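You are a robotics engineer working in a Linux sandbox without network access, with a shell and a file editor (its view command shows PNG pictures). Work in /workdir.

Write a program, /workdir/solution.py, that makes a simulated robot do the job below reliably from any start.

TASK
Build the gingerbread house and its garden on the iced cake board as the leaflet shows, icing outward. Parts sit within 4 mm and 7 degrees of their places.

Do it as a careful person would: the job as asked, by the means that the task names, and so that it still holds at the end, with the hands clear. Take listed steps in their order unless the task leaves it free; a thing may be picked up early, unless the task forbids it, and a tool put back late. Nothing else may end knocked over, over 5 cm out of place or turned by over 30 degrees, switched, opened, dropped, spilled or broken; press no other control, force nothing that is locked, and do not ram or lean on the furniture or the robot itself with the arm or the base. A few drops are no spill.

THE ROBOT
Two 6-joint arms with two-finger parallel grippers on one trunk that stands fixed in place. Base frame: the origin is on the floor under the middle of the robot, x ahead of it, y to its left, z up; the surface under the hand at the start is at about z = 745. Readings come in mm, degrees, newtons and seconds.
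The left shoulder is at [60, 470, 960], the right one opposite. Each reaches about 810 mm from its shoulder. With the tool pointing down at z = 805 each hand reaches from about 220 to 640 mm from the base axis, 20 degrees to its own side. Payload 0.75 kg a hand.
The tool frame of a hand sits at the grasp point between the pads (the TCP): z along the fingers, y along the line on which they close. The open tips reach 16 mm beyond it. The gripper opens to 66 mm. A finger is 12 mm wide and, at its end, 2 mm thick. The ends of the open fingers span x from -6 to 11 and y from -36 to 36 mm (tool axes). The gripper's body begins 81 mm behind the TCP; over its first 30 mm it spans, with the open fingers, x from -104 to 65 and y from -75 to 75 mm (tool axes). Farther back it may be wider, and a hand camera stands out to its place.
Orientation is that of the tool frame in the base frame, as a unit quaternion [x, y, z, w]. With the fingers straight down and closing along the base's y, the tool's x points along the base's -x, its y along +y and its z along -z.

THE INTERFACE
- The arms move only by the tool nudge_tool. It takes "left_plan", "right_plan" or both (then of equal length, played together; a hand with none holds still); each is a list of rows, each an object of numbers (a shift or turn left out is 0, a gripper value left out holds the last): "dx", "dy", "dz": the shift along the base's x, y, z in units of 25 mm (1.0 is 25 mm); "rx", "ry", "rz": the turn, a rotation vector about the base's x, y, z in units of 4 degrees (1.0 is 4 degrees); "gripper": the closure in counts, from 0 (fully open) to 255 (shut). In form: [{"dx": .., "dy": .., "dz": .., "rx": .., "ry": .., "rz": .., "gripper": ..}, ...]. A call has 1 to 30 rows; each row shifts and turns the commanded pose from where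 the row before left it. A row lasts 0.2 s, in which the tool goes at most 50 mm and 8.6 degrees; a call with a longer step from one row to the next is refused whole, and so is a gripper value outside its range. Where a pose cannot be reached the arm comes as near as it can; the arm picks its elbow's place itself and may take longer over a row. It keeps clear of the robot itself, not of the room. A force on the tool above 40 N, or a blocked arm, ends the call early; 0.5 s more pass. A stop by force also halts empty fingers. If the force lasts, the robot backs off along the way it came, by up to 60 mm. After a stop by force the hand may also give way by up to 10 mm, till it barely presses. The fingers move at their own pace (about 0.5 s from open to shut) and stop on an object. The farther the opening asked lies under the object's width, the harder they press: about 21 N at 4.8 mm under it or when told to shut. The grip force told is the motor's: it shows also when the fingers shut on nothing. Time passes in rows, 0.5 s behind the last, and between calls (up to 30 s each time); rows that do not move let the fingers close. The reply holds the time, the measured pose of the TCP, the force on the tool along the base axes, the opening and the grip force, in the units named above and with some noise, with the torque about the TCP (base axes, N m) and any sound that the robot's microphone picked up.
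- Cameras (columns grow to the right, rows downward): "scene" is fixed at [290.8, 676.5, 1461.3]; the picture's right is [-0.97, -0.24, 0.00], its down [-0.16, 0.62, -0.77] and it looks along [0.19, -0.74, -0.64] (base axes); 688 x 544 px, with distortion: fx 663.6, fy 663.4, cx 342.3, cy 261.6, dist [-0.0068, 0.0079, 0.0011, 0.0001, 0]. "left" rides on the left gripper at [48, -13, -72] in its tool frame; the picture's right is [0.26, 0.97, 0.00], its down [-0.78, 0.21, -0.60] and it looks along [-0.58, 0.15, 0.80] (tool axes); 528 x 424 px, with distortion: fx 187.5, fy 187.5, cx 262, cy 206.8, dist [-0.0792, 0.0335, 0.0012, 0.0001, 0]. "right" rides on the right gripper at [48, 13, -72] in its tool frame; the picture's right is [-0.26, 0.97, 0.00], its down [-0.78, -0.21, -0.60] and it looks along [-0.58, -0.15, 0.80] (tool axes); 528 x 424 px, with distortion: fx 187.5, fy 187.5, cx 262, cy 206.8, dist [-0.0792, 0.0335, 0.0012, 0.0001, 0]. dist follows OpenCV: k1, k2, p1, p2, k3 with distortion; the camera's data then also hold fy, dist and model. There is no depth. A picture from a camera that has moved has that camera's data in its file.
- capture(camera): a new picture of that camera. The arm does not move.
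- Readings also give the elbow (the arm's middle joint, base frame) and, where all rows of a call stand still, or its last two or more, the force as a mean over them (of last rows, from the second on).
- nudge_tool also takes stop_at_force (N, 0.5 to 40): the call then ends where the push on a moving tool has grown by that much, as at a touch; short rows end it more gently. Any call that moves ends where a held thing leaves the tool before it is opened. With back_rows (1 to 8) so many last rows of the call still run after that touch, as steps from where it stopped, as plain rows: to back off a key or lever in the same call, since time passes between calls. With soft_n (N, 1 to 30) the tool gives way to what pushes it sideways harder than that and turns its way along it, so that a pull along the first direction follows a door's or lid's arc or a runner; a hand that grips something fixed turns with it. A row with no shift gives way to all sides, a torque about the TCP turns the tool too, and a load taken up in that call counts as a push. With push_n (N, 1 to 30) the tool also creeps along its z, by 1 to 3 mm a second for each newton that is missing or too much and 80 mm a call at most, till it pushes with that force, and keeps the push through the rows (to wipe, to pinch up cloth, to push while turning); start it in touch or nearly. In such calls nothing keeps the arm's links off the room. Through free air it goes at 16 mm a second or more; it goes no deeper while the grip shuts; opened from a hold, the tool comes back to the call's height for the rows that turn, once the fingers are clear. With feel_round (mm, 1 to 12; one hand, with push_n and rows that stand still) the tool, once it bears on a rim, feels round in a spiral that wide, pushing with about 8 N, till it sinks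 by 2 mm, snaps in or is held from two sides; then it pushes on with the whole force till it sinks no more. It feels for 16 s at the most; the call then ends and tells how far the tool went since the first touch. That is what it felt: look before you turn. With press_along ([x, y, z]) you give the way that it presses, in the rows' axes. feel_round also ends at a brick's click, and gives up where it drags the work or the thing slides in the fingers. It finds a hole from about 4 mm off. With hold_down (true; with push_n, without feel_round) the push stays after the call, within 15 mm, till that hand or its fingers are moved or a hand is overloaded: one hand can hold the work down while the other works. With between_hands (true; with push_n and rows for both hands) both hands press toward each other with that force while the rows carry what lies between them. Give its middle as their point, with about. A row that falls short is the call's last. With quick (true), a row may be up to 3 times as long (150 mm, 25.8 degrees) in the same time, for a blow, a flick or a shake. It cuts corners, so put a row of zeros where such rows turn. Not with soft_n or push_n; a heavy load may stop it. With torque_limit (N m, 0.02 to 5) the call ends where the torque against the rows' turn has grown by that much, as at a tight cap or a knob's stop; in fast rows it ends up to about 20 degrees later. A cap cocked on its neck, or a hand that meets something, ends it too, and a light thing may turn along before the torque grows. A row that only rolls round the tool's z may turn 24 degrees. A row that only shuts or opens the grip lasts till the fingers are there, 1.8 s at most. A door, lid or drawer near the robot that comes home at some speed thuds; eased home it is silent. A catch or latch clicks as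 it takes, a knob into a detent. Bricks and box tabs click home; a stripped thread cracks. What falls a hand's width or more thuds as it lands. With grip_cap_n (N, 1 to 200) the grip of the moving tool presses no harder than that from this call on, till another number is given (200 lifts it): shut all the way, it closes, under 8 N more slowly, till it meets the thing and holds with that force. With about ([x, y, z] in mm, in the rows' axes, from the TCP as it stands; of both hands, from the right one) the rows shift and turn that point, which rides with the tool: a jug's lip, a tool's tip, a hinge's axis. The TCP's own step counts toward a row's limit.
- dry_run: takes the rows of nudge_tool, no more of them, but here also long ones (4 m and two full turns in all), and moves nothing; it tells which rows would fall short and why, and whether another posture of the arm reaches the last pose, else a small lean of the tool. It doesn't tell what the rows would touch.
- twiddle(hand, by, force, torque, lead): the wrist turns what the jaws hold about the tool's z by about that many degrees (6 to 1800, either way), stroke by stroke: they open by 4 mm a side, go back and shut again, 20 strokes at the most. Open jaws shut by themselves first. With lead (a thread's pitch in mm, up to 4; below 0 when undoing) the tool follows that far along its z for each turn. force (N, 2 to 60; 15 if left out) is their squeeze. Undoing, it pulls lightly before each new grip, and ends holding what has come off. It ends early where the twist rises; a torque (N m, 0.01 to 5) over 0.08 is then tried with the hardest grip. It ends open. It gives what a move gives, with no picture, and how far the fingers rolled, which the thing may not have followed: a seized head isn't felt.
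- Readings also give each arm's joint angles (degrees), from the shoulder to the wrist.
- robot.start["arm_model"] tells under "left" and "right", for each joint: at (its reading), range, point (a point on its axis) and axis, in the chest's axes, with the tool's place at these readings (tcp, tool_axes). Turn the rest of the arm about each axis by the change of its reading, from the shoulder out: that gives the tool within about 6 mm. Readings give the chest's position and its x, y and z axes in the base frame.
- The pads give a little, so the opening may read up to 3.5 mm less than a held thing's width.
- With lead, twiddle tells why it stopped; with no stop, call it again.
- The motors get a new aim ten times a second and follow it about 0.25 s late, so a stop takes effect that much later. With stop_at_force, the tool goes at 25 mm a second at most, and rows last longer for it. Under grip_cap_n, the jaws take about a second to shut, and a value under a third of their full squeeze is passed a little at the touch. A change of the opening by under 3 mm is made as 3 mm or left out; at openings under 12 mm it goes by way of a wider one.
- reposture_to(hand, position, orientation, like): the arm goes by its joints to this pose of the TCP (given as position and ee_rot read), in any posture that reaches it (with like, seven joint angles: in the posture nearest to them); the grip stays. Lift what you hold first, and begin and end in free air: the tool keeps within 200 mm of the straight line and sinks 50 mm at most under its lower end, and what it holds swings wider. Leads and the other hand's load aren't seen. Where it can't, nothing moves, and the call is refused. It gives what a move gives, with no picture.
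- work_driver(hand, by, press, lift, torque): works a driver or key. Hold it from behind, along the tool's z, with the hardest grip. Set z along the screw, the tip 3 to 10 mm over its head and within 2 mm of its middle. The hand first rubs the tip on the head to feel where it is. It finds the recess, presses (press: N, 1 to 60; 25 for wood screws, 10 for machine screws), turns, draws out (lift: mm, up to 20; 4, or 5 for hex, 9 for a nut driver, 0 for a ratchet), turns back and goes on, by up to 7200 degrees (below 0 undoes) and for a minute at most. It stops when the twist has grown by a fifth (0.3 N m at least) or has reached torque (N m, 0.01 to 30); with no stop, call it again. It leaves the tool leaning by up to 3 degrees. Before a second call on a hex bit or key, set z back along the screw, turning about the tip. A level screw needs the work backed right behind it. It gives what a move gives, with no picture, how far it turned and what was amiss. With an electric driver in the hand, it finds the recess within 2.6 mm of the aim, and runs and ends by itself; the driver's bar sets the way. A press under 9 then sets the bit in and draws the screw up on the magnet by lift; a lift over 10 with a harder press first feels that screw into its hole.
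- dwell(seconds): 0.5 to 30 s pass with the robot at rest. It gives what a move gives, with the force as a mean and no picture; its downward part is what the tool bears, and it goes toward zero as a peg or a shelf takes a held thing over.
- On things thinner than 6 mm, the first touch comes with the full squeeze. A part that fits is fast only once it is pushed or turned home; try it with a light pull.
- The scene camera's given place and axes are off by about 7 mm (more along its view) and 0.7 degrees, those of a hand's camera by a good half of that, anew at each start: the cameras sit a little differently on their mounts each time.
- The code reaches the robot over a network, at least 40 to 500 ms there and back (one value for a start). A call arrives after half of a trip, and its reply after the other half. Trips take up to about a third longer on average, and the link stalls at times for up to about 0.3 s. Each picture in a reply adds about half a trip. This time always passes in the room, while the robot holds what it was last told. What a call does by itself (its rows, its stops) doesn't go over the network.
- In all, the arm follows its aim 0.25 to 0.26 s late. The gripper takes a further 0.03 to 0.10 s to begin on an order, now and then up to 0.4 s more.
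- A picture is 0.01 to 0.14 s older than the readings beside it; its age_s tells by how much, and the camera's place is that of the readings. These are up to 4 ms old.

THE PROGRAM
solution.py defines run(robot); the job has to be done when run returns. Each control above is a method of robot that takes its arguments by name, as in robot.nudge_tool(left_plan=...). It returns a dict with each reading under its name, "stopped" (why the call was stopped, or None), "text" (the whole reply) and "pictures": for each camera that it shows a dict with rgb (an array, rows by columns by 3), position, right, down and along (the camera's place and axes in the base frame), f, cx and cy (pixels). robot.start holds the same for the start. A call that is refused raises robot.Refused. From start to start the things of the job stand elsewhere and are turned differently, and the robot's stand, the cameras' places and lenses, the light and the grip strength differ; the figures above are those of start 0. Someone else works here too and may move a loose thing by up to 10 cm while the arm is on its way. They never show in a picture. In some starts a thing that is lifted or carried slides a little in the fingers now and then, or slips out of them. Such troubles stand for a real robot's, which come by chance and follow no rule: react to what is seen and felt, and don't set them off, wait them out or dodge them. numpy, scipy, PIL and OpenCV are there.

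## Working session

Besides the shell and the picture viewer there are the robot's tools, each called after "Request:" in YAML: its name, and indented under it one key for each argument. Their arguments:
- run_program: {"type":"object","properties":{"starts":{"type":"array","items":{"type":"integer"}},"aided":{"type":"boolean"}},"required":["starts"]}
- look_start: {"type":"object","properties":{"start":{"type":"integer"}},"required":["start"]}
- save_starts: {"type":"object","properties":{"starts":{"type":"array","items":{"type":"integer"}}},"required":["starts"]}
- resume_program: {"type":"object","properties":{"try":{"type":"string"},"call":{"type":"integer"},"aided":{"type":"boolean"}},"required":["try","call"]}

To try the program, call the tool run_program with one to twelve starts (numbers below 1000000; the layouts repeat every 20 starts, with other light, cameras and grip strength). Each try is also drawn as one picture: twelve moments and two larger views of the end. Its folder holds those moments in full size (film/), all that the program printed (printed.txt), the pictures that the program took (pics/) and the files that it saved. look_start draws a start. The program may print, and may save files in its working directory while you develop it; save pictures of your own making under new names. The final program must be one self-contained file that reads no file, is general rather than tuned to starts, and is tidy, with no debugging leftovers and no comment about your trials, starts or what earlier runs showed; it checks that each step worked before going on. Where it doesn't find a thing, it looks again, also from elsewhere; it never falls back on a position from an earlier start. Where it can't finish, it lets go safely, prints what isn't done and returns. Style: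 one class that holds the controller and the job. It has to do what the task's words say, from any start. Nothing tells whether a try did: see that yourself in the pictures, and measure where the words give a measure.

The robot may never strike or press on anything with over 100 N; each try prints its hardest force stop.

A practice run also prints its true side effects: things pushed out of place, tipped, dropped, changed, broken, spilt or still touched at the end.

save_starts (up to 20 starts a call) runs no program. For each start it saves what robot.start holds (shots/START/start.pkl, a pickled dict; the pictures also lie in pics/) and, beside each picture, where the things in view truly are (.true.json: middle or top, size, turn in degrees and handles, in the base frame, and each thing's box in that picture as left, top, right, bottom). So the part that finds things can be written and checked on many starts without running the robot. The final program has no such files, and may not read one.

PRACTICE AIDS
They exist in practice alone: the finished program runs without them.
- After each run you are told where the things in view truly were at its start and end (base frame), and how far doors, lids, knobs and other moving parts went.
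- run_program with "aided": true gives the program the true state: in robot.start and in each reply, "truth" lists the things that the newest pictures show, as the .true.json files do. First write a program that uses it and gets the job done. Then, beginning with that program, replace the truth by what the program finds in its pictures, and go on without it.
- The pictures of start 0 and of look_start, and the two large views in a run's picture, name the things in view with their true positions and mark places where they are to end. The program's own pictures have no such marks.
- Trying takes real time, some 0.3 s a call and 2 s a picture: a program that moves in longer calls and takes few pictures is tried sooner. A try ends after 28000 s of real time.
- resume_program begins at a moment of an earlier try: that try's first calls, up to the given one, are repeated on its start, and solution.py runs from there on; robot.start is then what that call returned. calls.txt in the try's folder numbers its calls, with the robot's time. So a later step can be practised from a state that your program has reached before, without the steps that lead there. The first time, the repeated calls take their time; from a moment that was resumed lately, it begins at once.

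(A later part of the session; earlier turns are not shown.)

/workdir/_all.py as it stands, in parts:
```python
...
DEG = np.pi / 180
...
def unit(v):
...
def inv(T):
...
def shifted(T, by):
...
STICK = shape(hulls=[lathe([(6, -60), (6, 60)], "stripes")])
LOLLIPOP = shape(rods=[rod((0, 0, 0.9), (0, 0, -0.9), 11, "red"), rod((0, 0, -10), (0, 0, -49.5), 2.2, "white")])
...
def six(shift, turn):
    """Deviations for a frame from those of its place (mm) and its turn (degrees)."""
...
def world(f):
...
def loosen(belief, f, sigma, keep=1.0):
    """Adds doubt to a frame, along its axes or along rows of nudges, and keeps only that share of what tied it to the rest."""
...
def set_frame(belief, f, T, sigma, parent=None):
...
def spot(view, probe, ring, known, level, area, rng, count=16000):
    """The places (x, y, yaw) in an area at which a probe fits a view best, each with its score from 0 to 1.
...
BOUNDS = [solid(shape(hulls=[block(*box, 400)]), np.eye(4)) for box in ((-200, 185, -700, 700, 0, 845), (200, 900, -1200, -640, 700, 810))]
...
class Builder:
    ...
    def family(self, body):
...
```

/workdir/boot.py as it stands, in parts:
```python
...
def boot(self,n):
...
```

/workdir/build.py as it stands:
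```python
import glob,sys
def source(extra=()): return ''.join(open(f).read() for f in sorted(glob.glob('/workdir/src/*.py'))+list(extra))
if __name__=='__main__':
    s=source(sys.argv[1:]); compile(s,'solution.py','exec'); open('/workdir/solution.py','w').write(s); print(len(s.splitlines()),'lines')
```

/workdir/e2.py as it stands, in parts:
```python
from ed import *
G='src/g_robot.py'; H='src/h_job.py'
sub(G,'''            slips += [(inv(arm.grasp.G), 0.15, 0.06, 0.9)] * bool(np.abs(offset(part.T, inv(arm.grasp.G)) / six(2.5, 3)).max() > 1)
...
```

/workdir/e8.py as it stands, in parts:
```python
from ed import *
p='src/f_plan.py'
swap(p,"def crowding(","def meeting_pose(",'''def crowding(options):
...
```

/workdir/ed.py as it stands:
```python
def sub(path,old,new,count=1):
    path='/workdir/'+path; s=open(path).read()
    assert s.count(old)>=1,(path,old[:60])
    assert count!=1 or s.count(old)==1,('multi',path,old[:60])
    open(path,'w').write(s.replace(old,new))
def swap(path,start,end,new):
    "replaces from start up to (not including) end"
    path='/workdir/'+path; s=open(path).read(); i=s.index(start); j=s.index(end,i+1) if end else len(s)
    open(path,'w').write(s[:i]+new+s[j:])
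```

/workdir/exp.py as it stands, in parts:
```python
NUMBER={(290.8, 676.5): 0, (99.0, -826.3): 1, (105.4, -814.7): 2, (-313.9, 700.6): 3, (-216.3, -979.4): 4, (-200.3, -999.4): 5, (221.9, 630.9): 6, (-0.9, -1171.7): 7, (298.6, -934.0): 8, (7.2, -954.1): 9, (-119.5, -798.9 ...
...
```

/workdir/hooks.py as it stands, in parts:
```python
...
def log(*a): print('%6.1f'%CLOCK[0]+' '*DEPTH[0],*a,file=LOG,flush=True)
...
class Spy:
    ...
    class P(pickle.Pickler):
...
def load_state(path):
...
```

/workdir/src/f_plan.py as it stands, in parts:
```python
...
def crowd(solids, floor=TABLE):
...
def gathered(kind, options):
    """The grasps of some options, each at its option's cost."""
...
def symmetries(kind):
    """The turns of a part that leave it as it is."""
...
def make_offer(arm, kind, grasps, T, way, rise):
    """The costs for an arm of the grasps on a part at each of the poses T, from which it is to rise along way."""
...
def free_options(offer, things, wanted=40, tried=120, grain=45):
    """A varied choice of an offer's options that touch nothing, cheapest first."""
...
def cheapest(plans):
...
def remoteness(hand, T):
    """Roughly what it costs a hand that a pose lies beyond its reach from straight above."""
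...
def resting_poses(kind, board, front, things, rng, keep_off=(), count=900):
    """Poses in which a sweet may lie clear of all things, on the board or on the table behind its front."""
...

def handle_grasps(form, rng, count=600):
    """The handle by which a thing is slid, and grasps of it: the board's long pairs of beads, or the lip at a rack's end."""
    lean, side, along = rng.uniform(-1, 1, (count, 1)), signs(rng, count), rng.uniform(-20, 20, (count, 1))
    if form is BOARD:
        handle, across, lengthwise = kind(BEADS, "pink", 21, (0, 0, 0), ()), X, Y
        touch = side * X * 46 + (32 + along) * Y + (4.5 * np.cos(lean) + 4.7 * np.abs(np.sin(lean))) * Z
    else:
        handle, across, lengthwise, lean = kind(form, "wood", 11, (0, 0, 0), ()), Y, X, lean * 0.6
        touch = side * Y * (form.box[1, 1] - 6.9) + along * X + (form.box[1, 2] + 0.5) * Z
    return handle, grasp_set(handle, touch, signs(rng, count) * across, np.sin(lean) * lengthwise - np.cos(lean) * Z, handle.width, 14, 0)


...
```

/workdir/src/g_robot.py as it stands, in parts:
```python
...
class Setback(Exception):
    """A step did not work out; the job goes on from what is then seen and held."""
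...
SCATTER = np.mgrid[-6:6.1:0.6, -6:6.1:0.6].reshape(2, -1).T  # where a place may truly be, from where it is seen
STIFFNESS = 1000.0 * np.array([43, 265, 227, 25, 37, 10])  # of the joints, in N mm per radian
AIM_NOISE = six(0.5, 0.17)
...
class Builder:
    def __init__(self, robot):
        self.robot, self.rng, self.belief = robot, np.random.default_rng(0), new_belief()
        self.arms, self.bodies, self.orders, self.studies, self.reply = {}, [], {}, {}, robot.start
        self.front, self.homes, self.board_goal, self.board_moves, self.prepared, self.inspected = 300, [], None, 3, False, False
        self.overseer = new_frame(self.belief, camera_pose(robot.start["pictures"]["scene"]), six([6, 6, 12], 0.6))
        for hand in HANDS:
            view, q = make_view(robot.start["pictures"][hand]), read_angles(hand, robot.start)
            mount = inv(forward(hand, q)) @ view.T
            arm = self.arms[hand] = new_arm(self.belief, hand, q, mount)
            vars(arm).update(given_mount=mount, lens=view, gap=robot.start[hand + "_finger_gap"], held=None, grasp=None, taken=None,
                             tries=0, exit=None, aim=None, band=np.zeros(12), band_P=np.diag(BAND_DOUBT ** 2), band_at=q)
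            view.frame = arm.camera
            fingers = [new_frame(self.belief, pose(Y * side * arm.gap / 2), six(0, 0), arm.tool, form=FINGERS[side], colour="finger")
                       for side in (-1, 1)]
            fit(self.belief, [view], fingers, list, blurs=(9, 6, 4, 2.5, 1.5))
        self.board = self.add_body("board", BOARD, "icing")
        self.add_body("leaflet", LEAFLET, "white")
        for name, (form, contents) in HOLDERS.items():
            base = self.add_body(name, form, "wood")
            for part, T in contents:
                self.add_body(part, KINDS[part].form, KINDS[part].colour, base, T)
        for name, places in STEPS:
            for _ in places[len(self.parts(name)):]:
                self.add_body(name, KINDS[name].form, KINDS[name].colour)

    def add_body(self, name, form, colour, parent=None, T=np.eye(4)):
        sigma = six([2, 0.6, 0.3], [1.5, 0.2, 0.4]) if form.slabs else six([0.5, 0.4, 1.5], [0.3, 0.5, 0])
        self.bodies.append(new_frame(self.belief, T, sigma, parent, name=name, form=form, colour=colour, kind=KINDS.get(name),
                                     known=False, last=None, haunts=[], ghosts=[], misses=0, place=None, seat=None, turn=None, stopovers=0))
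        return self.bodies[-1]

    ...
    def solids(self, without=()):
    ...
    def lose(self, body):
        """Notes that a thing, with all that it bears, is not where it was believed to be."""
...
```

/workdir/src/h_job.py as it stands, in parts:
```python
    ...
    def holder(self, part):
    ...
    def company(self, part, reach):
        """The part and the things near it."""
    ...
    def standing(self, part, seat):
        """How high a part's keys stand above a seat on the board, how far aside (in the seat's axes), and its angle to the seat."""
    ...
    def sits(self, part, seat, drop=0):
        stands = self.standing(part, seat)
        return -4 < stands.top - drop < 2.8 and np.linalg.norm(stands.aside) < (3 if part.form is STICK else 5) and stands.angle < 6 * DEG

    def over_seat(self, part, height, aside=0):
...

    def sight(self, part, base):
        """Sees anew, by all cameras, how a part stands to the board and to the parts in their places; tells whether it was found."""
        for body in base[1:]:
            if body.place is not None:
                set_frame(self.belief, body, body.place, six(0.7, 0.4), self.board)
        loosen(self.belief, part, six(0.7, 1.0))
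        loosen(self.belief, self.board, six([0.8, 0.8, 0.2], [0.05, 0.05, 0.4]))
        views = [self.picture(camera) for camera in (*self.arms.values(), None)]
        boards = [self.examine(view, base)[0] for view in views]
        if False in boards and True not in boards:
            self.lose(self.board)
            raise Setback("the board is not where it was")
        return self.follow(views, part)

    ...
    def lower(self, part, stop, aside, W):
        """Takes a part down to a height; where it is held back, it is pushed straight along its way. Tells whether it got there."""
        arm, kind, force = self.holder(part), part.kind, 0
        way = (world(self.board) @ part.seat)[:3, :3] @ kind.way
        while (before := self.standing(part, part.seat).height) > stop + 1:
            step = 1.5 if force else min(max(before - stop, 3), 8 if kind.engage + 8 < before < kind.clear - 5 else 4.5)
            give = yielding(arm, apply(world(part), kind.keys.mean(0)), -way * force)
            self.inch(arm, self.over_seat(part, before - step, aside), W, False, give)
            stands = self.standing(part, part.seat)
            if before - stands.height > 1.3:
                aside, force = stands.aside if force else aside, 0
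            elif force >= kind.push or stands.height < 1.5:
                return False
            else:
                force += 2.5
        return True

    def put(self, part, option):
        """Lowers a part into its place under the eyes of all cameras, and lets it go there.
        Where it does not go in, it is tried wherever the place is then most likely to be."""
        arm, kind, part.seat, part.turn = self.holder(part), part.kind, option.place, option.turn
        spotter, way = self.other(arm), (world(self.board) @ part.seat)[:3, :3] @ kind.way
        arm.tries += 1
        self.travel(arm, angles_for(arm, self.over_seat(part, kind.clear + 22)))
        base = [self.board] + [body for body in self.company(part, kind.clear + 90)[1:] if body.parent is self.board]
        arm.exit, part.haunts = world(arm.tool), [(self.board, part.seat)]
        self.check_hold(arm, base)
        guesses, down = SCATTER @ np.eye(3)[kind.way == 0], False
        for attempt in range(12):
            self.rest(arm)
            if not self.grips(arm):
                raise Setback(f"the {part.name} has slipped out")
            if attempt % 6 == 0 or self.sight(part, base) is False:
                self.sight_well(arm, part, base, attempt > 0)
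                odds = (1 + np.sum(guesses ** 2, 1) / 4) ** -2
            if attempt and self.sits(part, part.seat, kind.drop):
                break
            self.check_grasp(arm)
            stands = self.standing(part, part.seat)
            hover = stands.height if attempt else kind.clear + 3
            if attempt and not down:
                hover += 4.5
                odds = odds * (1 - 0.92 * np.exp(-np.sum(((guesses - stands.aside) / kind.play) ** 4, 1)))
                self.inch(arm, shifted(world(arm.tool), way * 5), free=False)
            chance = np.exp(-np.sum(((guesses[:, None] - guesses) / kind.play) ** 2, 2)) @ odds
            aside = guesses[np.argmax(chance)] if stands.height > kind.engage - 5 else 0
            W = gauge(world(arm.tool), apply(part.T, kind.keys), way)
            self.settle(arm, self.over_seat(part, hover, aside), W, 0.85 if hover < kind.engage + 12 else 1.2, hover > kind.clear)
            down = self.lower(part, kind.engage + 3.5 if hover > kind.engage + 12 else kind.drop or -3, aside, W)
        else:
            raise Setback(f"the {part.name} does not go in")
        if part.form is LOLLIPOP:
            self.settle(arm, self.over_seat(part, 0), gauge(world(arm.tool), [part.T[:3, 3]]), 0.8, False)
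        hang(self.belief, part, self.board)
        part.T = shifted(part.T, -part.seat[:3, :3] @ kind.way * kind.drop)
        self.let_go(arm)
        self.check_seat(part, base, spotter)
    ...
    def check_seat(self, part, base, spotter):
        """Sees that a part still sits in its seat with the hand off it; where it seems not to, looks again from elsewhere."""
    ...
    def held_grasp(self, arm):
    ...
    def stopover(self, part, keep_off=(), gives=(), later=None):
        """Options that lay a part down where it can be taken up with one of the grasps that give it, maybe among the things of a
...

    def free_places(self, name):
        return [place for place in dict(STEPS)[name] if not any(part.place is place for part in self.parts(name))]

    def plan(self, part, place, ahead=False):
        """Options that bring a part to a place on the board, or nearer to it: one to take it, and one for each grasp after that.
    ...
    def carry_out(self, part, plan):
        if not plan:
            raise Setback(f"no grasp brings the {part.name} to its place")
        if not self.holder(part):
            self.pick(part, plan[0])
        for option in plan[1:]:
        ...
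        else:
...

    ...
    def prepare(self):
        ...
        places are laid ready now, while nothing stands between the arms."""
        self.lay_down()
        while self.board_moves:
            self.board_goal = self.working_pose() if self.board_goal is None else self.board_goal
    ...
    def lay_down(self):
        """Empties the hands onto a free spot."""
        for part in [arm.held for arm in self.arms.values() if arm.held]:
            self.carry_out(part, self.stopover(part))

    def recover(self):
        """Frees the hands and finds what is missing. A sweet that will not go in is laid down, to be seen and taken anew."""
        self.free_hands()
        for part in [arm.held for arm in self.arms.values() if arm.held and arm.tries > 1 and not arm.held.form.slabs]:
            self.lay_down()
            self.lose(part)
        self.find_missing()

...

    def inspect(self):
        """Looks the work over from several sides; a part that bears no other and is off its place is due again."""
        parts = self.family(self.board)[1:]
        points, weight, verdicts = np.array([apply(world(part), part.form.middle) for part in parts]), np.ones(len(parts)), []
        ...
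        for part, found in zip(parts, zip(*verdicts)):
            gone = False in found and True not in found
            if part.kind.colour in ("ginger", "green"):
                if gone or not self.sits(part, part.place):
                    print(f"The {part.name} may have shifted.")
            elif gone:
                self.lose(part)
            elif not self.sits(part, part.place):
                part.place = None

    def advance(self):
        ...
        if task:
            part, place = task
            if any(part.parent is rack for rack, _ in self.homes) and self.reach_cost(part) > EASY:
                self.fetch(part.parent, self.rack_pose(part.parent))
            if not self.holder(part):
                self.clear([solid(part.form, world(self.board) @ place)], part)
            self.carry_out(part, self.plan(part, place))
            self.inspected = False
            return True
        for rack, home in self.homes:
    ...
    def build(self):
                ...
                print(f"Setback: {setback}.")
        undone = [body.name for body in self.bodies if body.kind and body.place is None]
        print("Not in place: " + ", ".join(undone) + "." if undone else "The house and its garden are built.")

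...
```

```bash
cd /workdir && cat > /tmp/e1.py <<'EOF'
from ed import *
H='src/h_job.py'
# lower: trail of touches
sub(H,'''is pushed straight along its way. Tells whether it got there."""
        arm, kind, force = self.holder(part), part.kind, 0''','''is pushed straight along its way.
        Gives how far aside it was each time that it bore on something, or nothing if it got there."""
        arm, kind, force, trail = self.holder(part), part.kind, 0, []''')
sub(H,'''            stands = self.standing(part, part.seat)
            if before - stands.height > 1.3:''','''            trail.append(stands := self.standing(part, part.seat))
            if before - stands.height > 1.3:''')
sub(H,'''                return False
            else:
                force += 2.5
        return True
''','''                return [each.aside for each in trail if each.height < stands.height + 1.2]
            else:
                force += 2.5
        return []

    def poised(self, part):
        """Whether a gumdrop is so deep in the mouth of its ring that it slips in when let go."""
        stands = self.standing(part, part.seat)
        return part.name.endswith("gumdrop") and stands.top < 4.5 and np.linalg.norm(stands.aside) < 2.2
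''')
sub(H,'''        guesses, down = SCATTER @ np.eye(3)[kind.way == 0], False
''','''        guesses, touches = SCATTER @ np.eye(3)[kind.way == 0], []
        pointing = (inv(world(self.board) @ part.seat) @ world(arm.tool))[:3, 2] * (X + Y)
        likeliest = -pointing / max(np.linalg.norm(pointing), 0.5) * STEM_DRIFT * (part.form is LOLLIPOP)
''')
sub(H,'''odds = (1 + np.sum(guesses ** 2, 1) / 4) ** -2
            if attempt and self.sits(part, part.seat, kind.drop):
                break
''','''odds = (1 + np.sum((guesses - likeliest) ** 2, 1) / 4) ** -2
            if attempt and self.sits(part, part.seat, kind.drop):
                break
            if attempt and self.poised(part):
                part.T = shifted(part.T, world(arm.tool)[2, :3] * -1.5)
                loosen(self.belief, part, six(1.5, 3))
                break
''')
sub(H,'''            if attempt and not down:
                hover += 4.5
                odds = odds * (1 - 0.92 * np.exp(-np.sum(((guesses - stands.aside) / kind.play) ** 4, 1)))
''','''            if touches:
                hover += 4.5
                misses = np.sum(((guesses - np.array(touches + [stands.aside])[:, None]) / kind.play) ** 4, 2)
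                odds = odds * (1 - 0.92 * np.exp(-misses.min(0)))
''')
sub(H,'''            down = self.lower(''','''            touches = self.lower(''')
sub(H,'''        return -4 < stands.top - drop < 2.8 and np.linalg.norm(stands.aside) < (3 if part.form is STICK else 5) and stands.angle < 6 * DEG
''','''        aside, angle = 3 if part.form is STICK else 5, (9 if part.form is LOLLIPOP else 6) * DEG
        return -4 < stands.top - drop < 2.8 and np.linalg.norm(stands.aside) < aside and stands.angle < angle
''')
sub('src/g_robot.py','''STIFFNESS = ''','''STEM_DRIFT = 0.9  # how far a lollipop's tip comes down ahead of where it is seen, in the way that the fingers point
STIFFNESS = ''')
# fallback
sub(H,'''    def free_places(self, name):''','''    def short_fall(self, part):
        """Options that let go of a part as low as the hand gets, if it cannot be laid down as it lies in the fingers."""
        kind, arm, things, best = part.kind, self.holder(part), crowd(self.solids([part]) + BOUNDS), None
        grasps = gathered(kind, [self.held_grasp(arm)])
        for rest in sorted(resting_poses(kind, world(self.board), self.front, things, self.rng), key=lambda T: remoteness(arm.hand, T))[:25]:
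            T, fall = poses_over(kind, rest, self.rng)
            offer = make_offer(arm, kind, grasps, T, Z, 34)
            offer.cost += fall[:, None] / 3
            best = cheapest([best] + [[None, o] for o in free_options(offer, things, 2, 12)])
        if best:
            best[-1].place = None
        return best

    def free_places(self, name):''')
sub('src/f_plan.py','''def handle_grasps(''','''def poses_over(kind, rest, rng, count=600):
    """Tilted and raised poses from which a part falls to a resting pose, and how bad a fall that is for each."""
    tilts = unit(rng.normal(size=(count, 3)) * (X + Y)) * rng.uniform(0, 1.2, (count, 1)) ** 2
    T = rest @ rng.choice(symmetries(kind), count)
    T[:, :3, :3] = Rotation.from_rotvec(tilts).as_matrix() @ T[:, :3, :3]
    lowest = [np.min(P[..., 2, :3] @ kind.form.balls[:, :3].T - kind.form.balls[:, 3], -1) + P[..., 2, 3] for P in (rest, T)]
    T[:, 2, 3] += lowest[0] - lowest[1] + rng.uniform(0, 4, count) ** 2
    return T, (T - rest)[:, 2] @ np.r_[kind.centre, 1] + 25 * np.linalg.norm(tilts, axis=1)


def handle_grasps(''')
sub(H,'''        """Empties the hands onto a free spot."""
        for part in [arm.held for arm in self.arms.values() if arm.held]:
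            self.carry_out(part, self.stopover(part))
''','''        """Empties the hands onto a free spot, where what they held is to be seen anew."""
        for part in [arm.held for arm in self.arms.values() if arm.held]:
            self.carry_out(part, self.stopover(part) or self.short_fall(part))
            self.lose(part)
''')
sub(H,'''        for part in [arm.held for arm in self.arms.values() if arm.held and arm.tries > 1 and not arm.held.form.slabs]:
            self.lay_down()
            self.lose(part)
''','''        if any(arm.held and (arm.tries > 1 or not self.prepared) and not arm.held.form.slabs for arm in self.arms.values()):
            self.lay_down()
''')
sub(H,'''        self.lay_down()
        while self.board_moves:''','''        while self.board_moves:''')
sub(H,'''        if not plan:
            raise Setback(f"no grasp''','''        if not plan:
            if self.holder(part):
                self.holder(part).tries += 1
            raise Setback(f"no grasp''')
# inspect
sub(H,'''            gone = False in found and True not in found
            if part.kind.colour in ("ginger", "green"):
                if gone or not self.sits(part, part.place):
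                    print(f"The {part.name} may have shifted.")
            elif gone:
                self.lose(part)
            elif not self.sits(part, part.place):
                part.place = None
''','''            if not part.stuck and (False in found and True not in found or not self.sits(part, part.place)):
                self.recheck(part)
''')
sub(H,'''    def inspect(self):
        """Looks the work over from several sides; a part that bears no other and is off its place is due again."""
''','''    def recheck(self, part):
        """Takes a close look at a part that seems to have left its place; if it has, and it bears no other, it is due again."""
        part.seat, part.place = part.place, None
        set_frame(self.belief, part, part.seat, six(1.0, 1.2), self.board)
        try:
            self.check_seat(part, self.surroundings(part), min(self.arms.values(), key=lambda arm: remoteness(arm.hand, world(part))))
        except Setback:
            if part.kind.colour not in ("ginger", "green"):
                raise
            part.stuck = part.known = True
            set_frame(self.belief, part, part.seat, six(1.0, 1.2), self.board)
        part.place = part.seat

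    def inspect(self):
        """Looks the work over from several sides."""
''')
sub(H,'''        base = [self.board] + [body for body in self.company(part, kind.clear + 90)[1:] if body.parent is self.board]
        arm.exit, part.haunts = world(arm.tool), [(self.board, part.seat)]
''','''        base, arm.exit, part.haunts = self.surroundings(part), world(arm.tool), [(self.board, part.seat)]
''')
sub(H,'''    def sight(self, part, base):''','''    def surroundings(self, part):
        """The board and those of its parts that are near one."""
        return [self.board] + [body for body in self.company(part, part.kind.clear + 90)[1:] if body.parent is self.board]

    def sight(self, part, base):''')
sub(H,'''            self.carry_out(part, self.plan(part, place))
            self.inspected = False
''','''            plan, self.inspected = self.plan(part, place) or self.plan(part, place), False
            if not plan and part.parent is self.board and part.seat is place:
                part.place, part.stuck = place, True
            else:
                self.carry_out(part, plan)
''')
sub(H,'''        undone = [body.name for body in self.bodies if body.kind and body.place is None]
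''','''        undone = [body.name for body in self.bodies if body.kind and (body.place is None or body.stuck)]
''')
sub('src/g_robot.py','''seat=None, turn=None, stopovers=0))''','''seat=None, turn=None, stopovers=0,
                                     stuck=False))''')
EOF
cp /tmp/e1.py e9.py; python e9.py && python build.py hooks.py exp.py && cat > t60.py <<'EOF'
from st import *
import time
for path in ('020_start71/sb1','020_start66/sb2','020_start66/sb3'):
    b=load_state('/workdir/runs/%s.pkl'%path)
    arm=next(a for a in b.arms.values() if a.held); part=arm.held
    for k in range(2):
        t=time.time(); p=b.stopover(part); t1=time.time(); q=b.short_fall(part)
        o=q and q[-1]
        print(path,part.name,p is not None,'%.1f %.1f'%(t1-t,time.time()-t1), o and (o.T[:3,3],'tilt',np.arccos(o.T[2,2])/DEG,'tool',np.arccos(-(o.T@o.G)[2,2])/DEG,o.cost))
EOF
python t60.py; cat fake.py | head -60
```

```text
2801 lines
020_start71/sb1 red gumdrop False 2.3 1.0 (array([332.8, 152.4, 747.3]), 'tilt', np.float64(0.6495548196031579), 'tool', np.float64(5.392488170123259), np.float64(1.2622211930399891))
020_start71/sb1 red gumdrop False 2.1 0.8 (array([360.6,   6.8, 747.3]), 'tilt', np.float64(0.10987318750539384), 'tool', np.float64(5.815182079273298), np.float64(1.2470421300753396))
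020_start66/sb2 lollipop False 0.5 1.6 (array([ 298.1, -385.5,  762.7]), 'tilt', np.float64(72.58939443783204), 'tool', np.float64(43.64214124282771), np.float64(4.803051443465754))
020_start66/sb2 lollipop False 0.7 2.2 (array([ 297.1, -379.1,  762.8]), 'tilt', np.float64(74.55019293703084), 'tool', np.float64(45.62593352783841), np.float64(3.483686827865905))
020_start66/sb3 lollipop False 0.5 1.7 (array([ 588.1, -144.5,  765.3]), 'tilt', np.float64(75.57232003359248), 'tool', np.float64(47.73325659157511), np.float64(5.400676476464978))
020_start66/sb3 lollipop False 0.7 1.6 (array([ 350. , -159. ,  778.8]), 'tilt', np.float64(77.03834178910019), 'tool', np.float64(50.583363807692976), np.float64(5.378750350583044))
"""kinematic stand-in for the robot: catches programming errors only"""
import pickle,sys,os,numpy as np
D_='/tmp/fake'+sys.argv[1]; os.system(f'rm -rf {D_}; mkdir {D_}'); os.chdir(D_)
exec(compile(open('/workdir/solution.py').read(),'/workdir/solution.py','exec'))
import json
class Fake:
    class Refused(Exception): pass
    def __init__(s,n):
        s.start=pickle.load(open(f'/workdir/shots/{n}/start.pkl','rb')); s.start['truth']=json.load(open(f'/workdir/shots/{n}/pics/000_scene.true.json'))['things']
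        s.T={h:forward(h,read_angles(h,s.start)) for h in HANDS}; s.gap={h:66 for h in HANDS}; s.t=0
        s.M={h:inv(s.T[h])@camera_pose(s.start['pictures'][h]) for h in HANDS}
    def reply(s):
        o=dict(stopped=None,text='time_s',time_s=s.t,pictures={})
        for h in HANDS:
            q=inverse(h,s.T[h]); T,P,_=chain(h,q)
            o.update({h+'_joint angles':np.insert(q/DEG*JOINT_SIGN[h],2,0),h+'_position':T[:3,3],h+'_elbow':P[2],h+'_ee_rot':Rotation.from_matrix(T[:3,:3]).as_quat(),h+'_finger_gap':s.gap[h],h+'_contact_force':[0,0,0],h+'_grasp_force':0})
        return o
    def reposture_to(s,hand,position,orientation,like=None): s.T[hand]=pose(position,Rotation.from_quat(orientation).as_matrix()); s.t+=.8; return s.reply()
    def nudge_tool(s,**k):
        for h in HANDS:
            for r in k.get(h+'_plan',[]):
                T=s.T[h]; s.T[h]=pose(T[:3,3]+25*np.array([r['d'+a] for a in 'xyz']),rot(4*DEG*np.array([r['r'+a] for a in 'xyz']))@T[:3,:3]); s.t+=.2
                if 'gripper' in r: s.gap[h]=65.9-.2555*r['gripper'] if r['gripper']<255 else s.gap[h]-PLAY
        s.t+=.7; return s.reply()
    def capture(s,camera):
        p=dict(s.start['pictures'][camera])
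        if camera!='scene': T=s.T[camera]@s.M[camera]; p.update(position=T[:3,3],right=T[:3,0],down=T[:3,1],along=T[:3,2])
        return dict(text='taken',pictures={camera:p})
def ex(self,view,bodies):
    view.T=world(view.frame); G=edge_groups([view],bodies,self.scene(),7)
    if G:
        for e in G: e.found,e.merit=e.uv,np.ones(len(e.uv))
        B=self.belief; J=group_sensitivity(B,G); H=block_diag(*[edge_equations(view,e,1.5)[0] for e in G]); PJ=B.P@J.T
        B.P=B.P-PJ@np.linalg.solve(H@J@PJ+np.eye(len(H)),H)@PJ.T; B.P=(B.P+B.P.T)/2
    for b in bodies: b.sighting=(sum(len(e.uv) for e in G if e.body is b),)*2
    return [True]*len(bodies)
_examine=ex
def _follow(self,views,part):
    for v in views: ex(self,v,[part])
    VO.append((1,1)); return True
def friction_band(arm,q): return np.zeros(6),np.zeros(6)
_inch0=Builder.inch
def inch2(self,arm,T,*a,**k):
    p=arm.held
    if p is not None and getattr(p,'goal',None) is not None and not p.kind.drop:
        S=world(self.board)@p.goal; way=S[:3,:3]@p.kind.way; h=np.mean((apply(T@p.T,p.kind.keys)-apply(S,p.kind.keys))@way)
        if h<0: T=shifted(T,-way*h)
    return _inch0(self,arm,T,*a,**k)
Builder.inch=inch2
exec(open('/workdir/boot.py').read())
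def PRESET(b): boot(b,int(sys.argv[1]))
run(Fake(int(sys.argv[1])))
```

```bash
cd /workdir && cat > e9.py <<'EOF'
from ed import *
H='src/h_job.py'
sub(H,'''        if any(arm.held and (arm.tries > 1 or not self.prepared) and not arm.held.form.slabs for arm in self.arms.values()):
            self.lay_down()
''','''        if any(arm.held and not arm.held.form.slabs and (arm.tries > 1 or arm.held is not self.due) for arm in self.arms.values()):
            self.lay_down()
''')
sub(H,'''A sweet that will not go in is laid down, to be seen and taken anew."""''','''A sweet that is not due or will not go in is laid down, to be taken anew."""''')
sub(H,'''            part, place = task
''','''            self.due, place = part, _ = task
''')
sub('src/g_robot.py','''        self.arms, self.bodies, self.orders, self.studies, self.reply = {}, [], {}, {}, robot.start
''','''        self.arms, self.bodies, self.orders, self.studies, self.reply, self.due = {}, [], {}, {}, robot.start, None
''')
sub(H,'''            self.due, place = part, _ = task
''','''            part, place = task
            self.due = part
''')
EOF
python e9.py; python build.py hooks.py exp.py
export OMP_NUM_THREADS=1; (python fake.py 3 > /tmp/f3.txt 2>&1 &  python fake.py 11 > /tmp/f11.txt 2>&1; wait); cat /tmp/f3.txt /tmp/f11.txt; grep -h "PRINT\|Error" /tmp/fake3/log.txt /tmp/fake11/log.txt; ls runs/020_start71 | head -30
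```

```text
2802 lines
The house and its garden are b | placed 16 setbacks 0 calls 966 cpu 152
The house and its garden are b | placed 16 setbacks 0 calls 1062 cpu 178
1136.4 PRINT The house and its garden are built.
1169.6 PRINT The house and its garden are built.
aims.pkl
calls.txt
film
film.png
log.txt
pics
printed.txt
sb0.pkl
sb1.pkl
sb2.pkl
sb3.pkl
sb4.pkl
sb5.pkl
sb6.pkl
sb7.pkl
si0115.pkl
si0129.pkl
si0140.pkl
si0173.pkl
si0188.pkl
si0199.pkl
si0230.pkl
si0244.pkl
si0258.pkl
si0270.pkl
si0382.pkl
si0395.pkl
si0408.pkl
si0419.pkl
si0490.pkl
```

```bash
cd /workdir && cat > drill.py <<'EOF'
# dev only: force the rarely used paths
def PRESET(b):
    p=b.robot.start['pictures']['scene']['position']; n=NUMBER.get((round(float(p[0]),1),round(float(p[1]),1)))
    if n is None: return
    if n%4==0:
        todo=['lollipop','yellow gumdrop']; put0=Builder.put; stop0=Builder.stopover; force=[]
        def put(self,part,option):
            if part.name in todo:
                todo.remove(part.name); self.holder(part).tries=2; force.append(1); raise Setback('DRILL')
            return put0(self,part,option)
        def stop(self,*a,**k):
            if force: force.pop(); return None
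            return stop0(self,*a,**k)
        Builder.put=put; Builder.stopover=stop
    if n%4==1:
        ins0=Builder.inspect; done=[]
        def ins(self):
            ins0(self)
            if not done:
                done.append(1)
                for part in self.family(self.board)[1:]:
                    log('DRILL recheck',part.name); self.recheck(part); log('DRILL stuck',part.stuck)
        Builder.inspect=ins
EOF
python build.py hooks.py exp.py drill.py; cp -r src old/src_021; OMP_NUM_THREADS=1 python - <<'EOF'
import re
s=open('/workdir/fake.py').read()
s=s.replace("def PRESET(b): boot(b,int(sys.argv[1]))","_P0=globals().get('PRESET',lambda b:0)\ndef PRESET(b): boot(b,int(sys.argv[1])); _P0(b)")
open('/workdir/fake.py','w').write(s)
EOF
export OMP_NUM_THREADS=1; (python fake.py 4 > /tmp/f3.txt 2>&1 &  python fake.py 9 > /tmp/f11.txt 2>&1; wait); cat /tmp/f3.txt /tmp/f11.txt; grep -h "PRINT\|Error\|DRILL" /tmp/fake4/log.txt /tmp/fake9/log.txt | tr '\n' ';' | cut -c1-1500
```

```text
2825 lines
The house and its garden are b | placed 16 setbacks 2 calls 1036 cpu 191
The house and its garden are b | placed 16 setbacks 0 calls 982 cpu 139
 764.2 SETBACK0 DRILL; 764.2 PRINT Setback: DRILL.; 991.9 SETBACK1 DRILL; 991.9 PRINT Setback: DRILL.;1148.0 PRINT The house and its garden are built.; 985.5 DRILL recheck wall; 985.5 DRILL stuck False; 985.5 DRILL recheck wall; 985.5 DRILL stuck False; 985.5 DRILL recheck door gable; 985.5 DRILL stuck False; 985.5 DRILL recheck window gable; 985.5 DRILL stuck False; 985.5 DRILL recheck roof; 985.5 DRILL stuck False; 985.5 DRILL recheck roof; 985.5 DRILL stuck False; 985.5 DRILL recheck green tree; 985.5 DRILL stuck False; 985.5 DRILL recheck green tree; 985.5 DRILL stuck False; 985.5 DRILL recheck white tree; 985.5 DRILL stuck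 False; 985.5 DRILL recheck white tree; 985.5 DRILL stuck False; 985.5 DRILL recheck stick; 985.5 DRILL stuck False; 985.5 DRILL recheck lollipop; 985.5 DRILL stuck False; 985.5 DRILL recheck lollipop; 985.5 DRILL stuck False; 985.5 DRILL recheck red gumdrop; 985.5 DRILL stuck False; 985.5 DRILL recheck yellow gumdrop; 985.5 DRILL stuck False; 985.5 DRILL recheck green gumdrop; 985.5 DRILL stuck False;1000.2 PRINT The house and its garden are built.;
```

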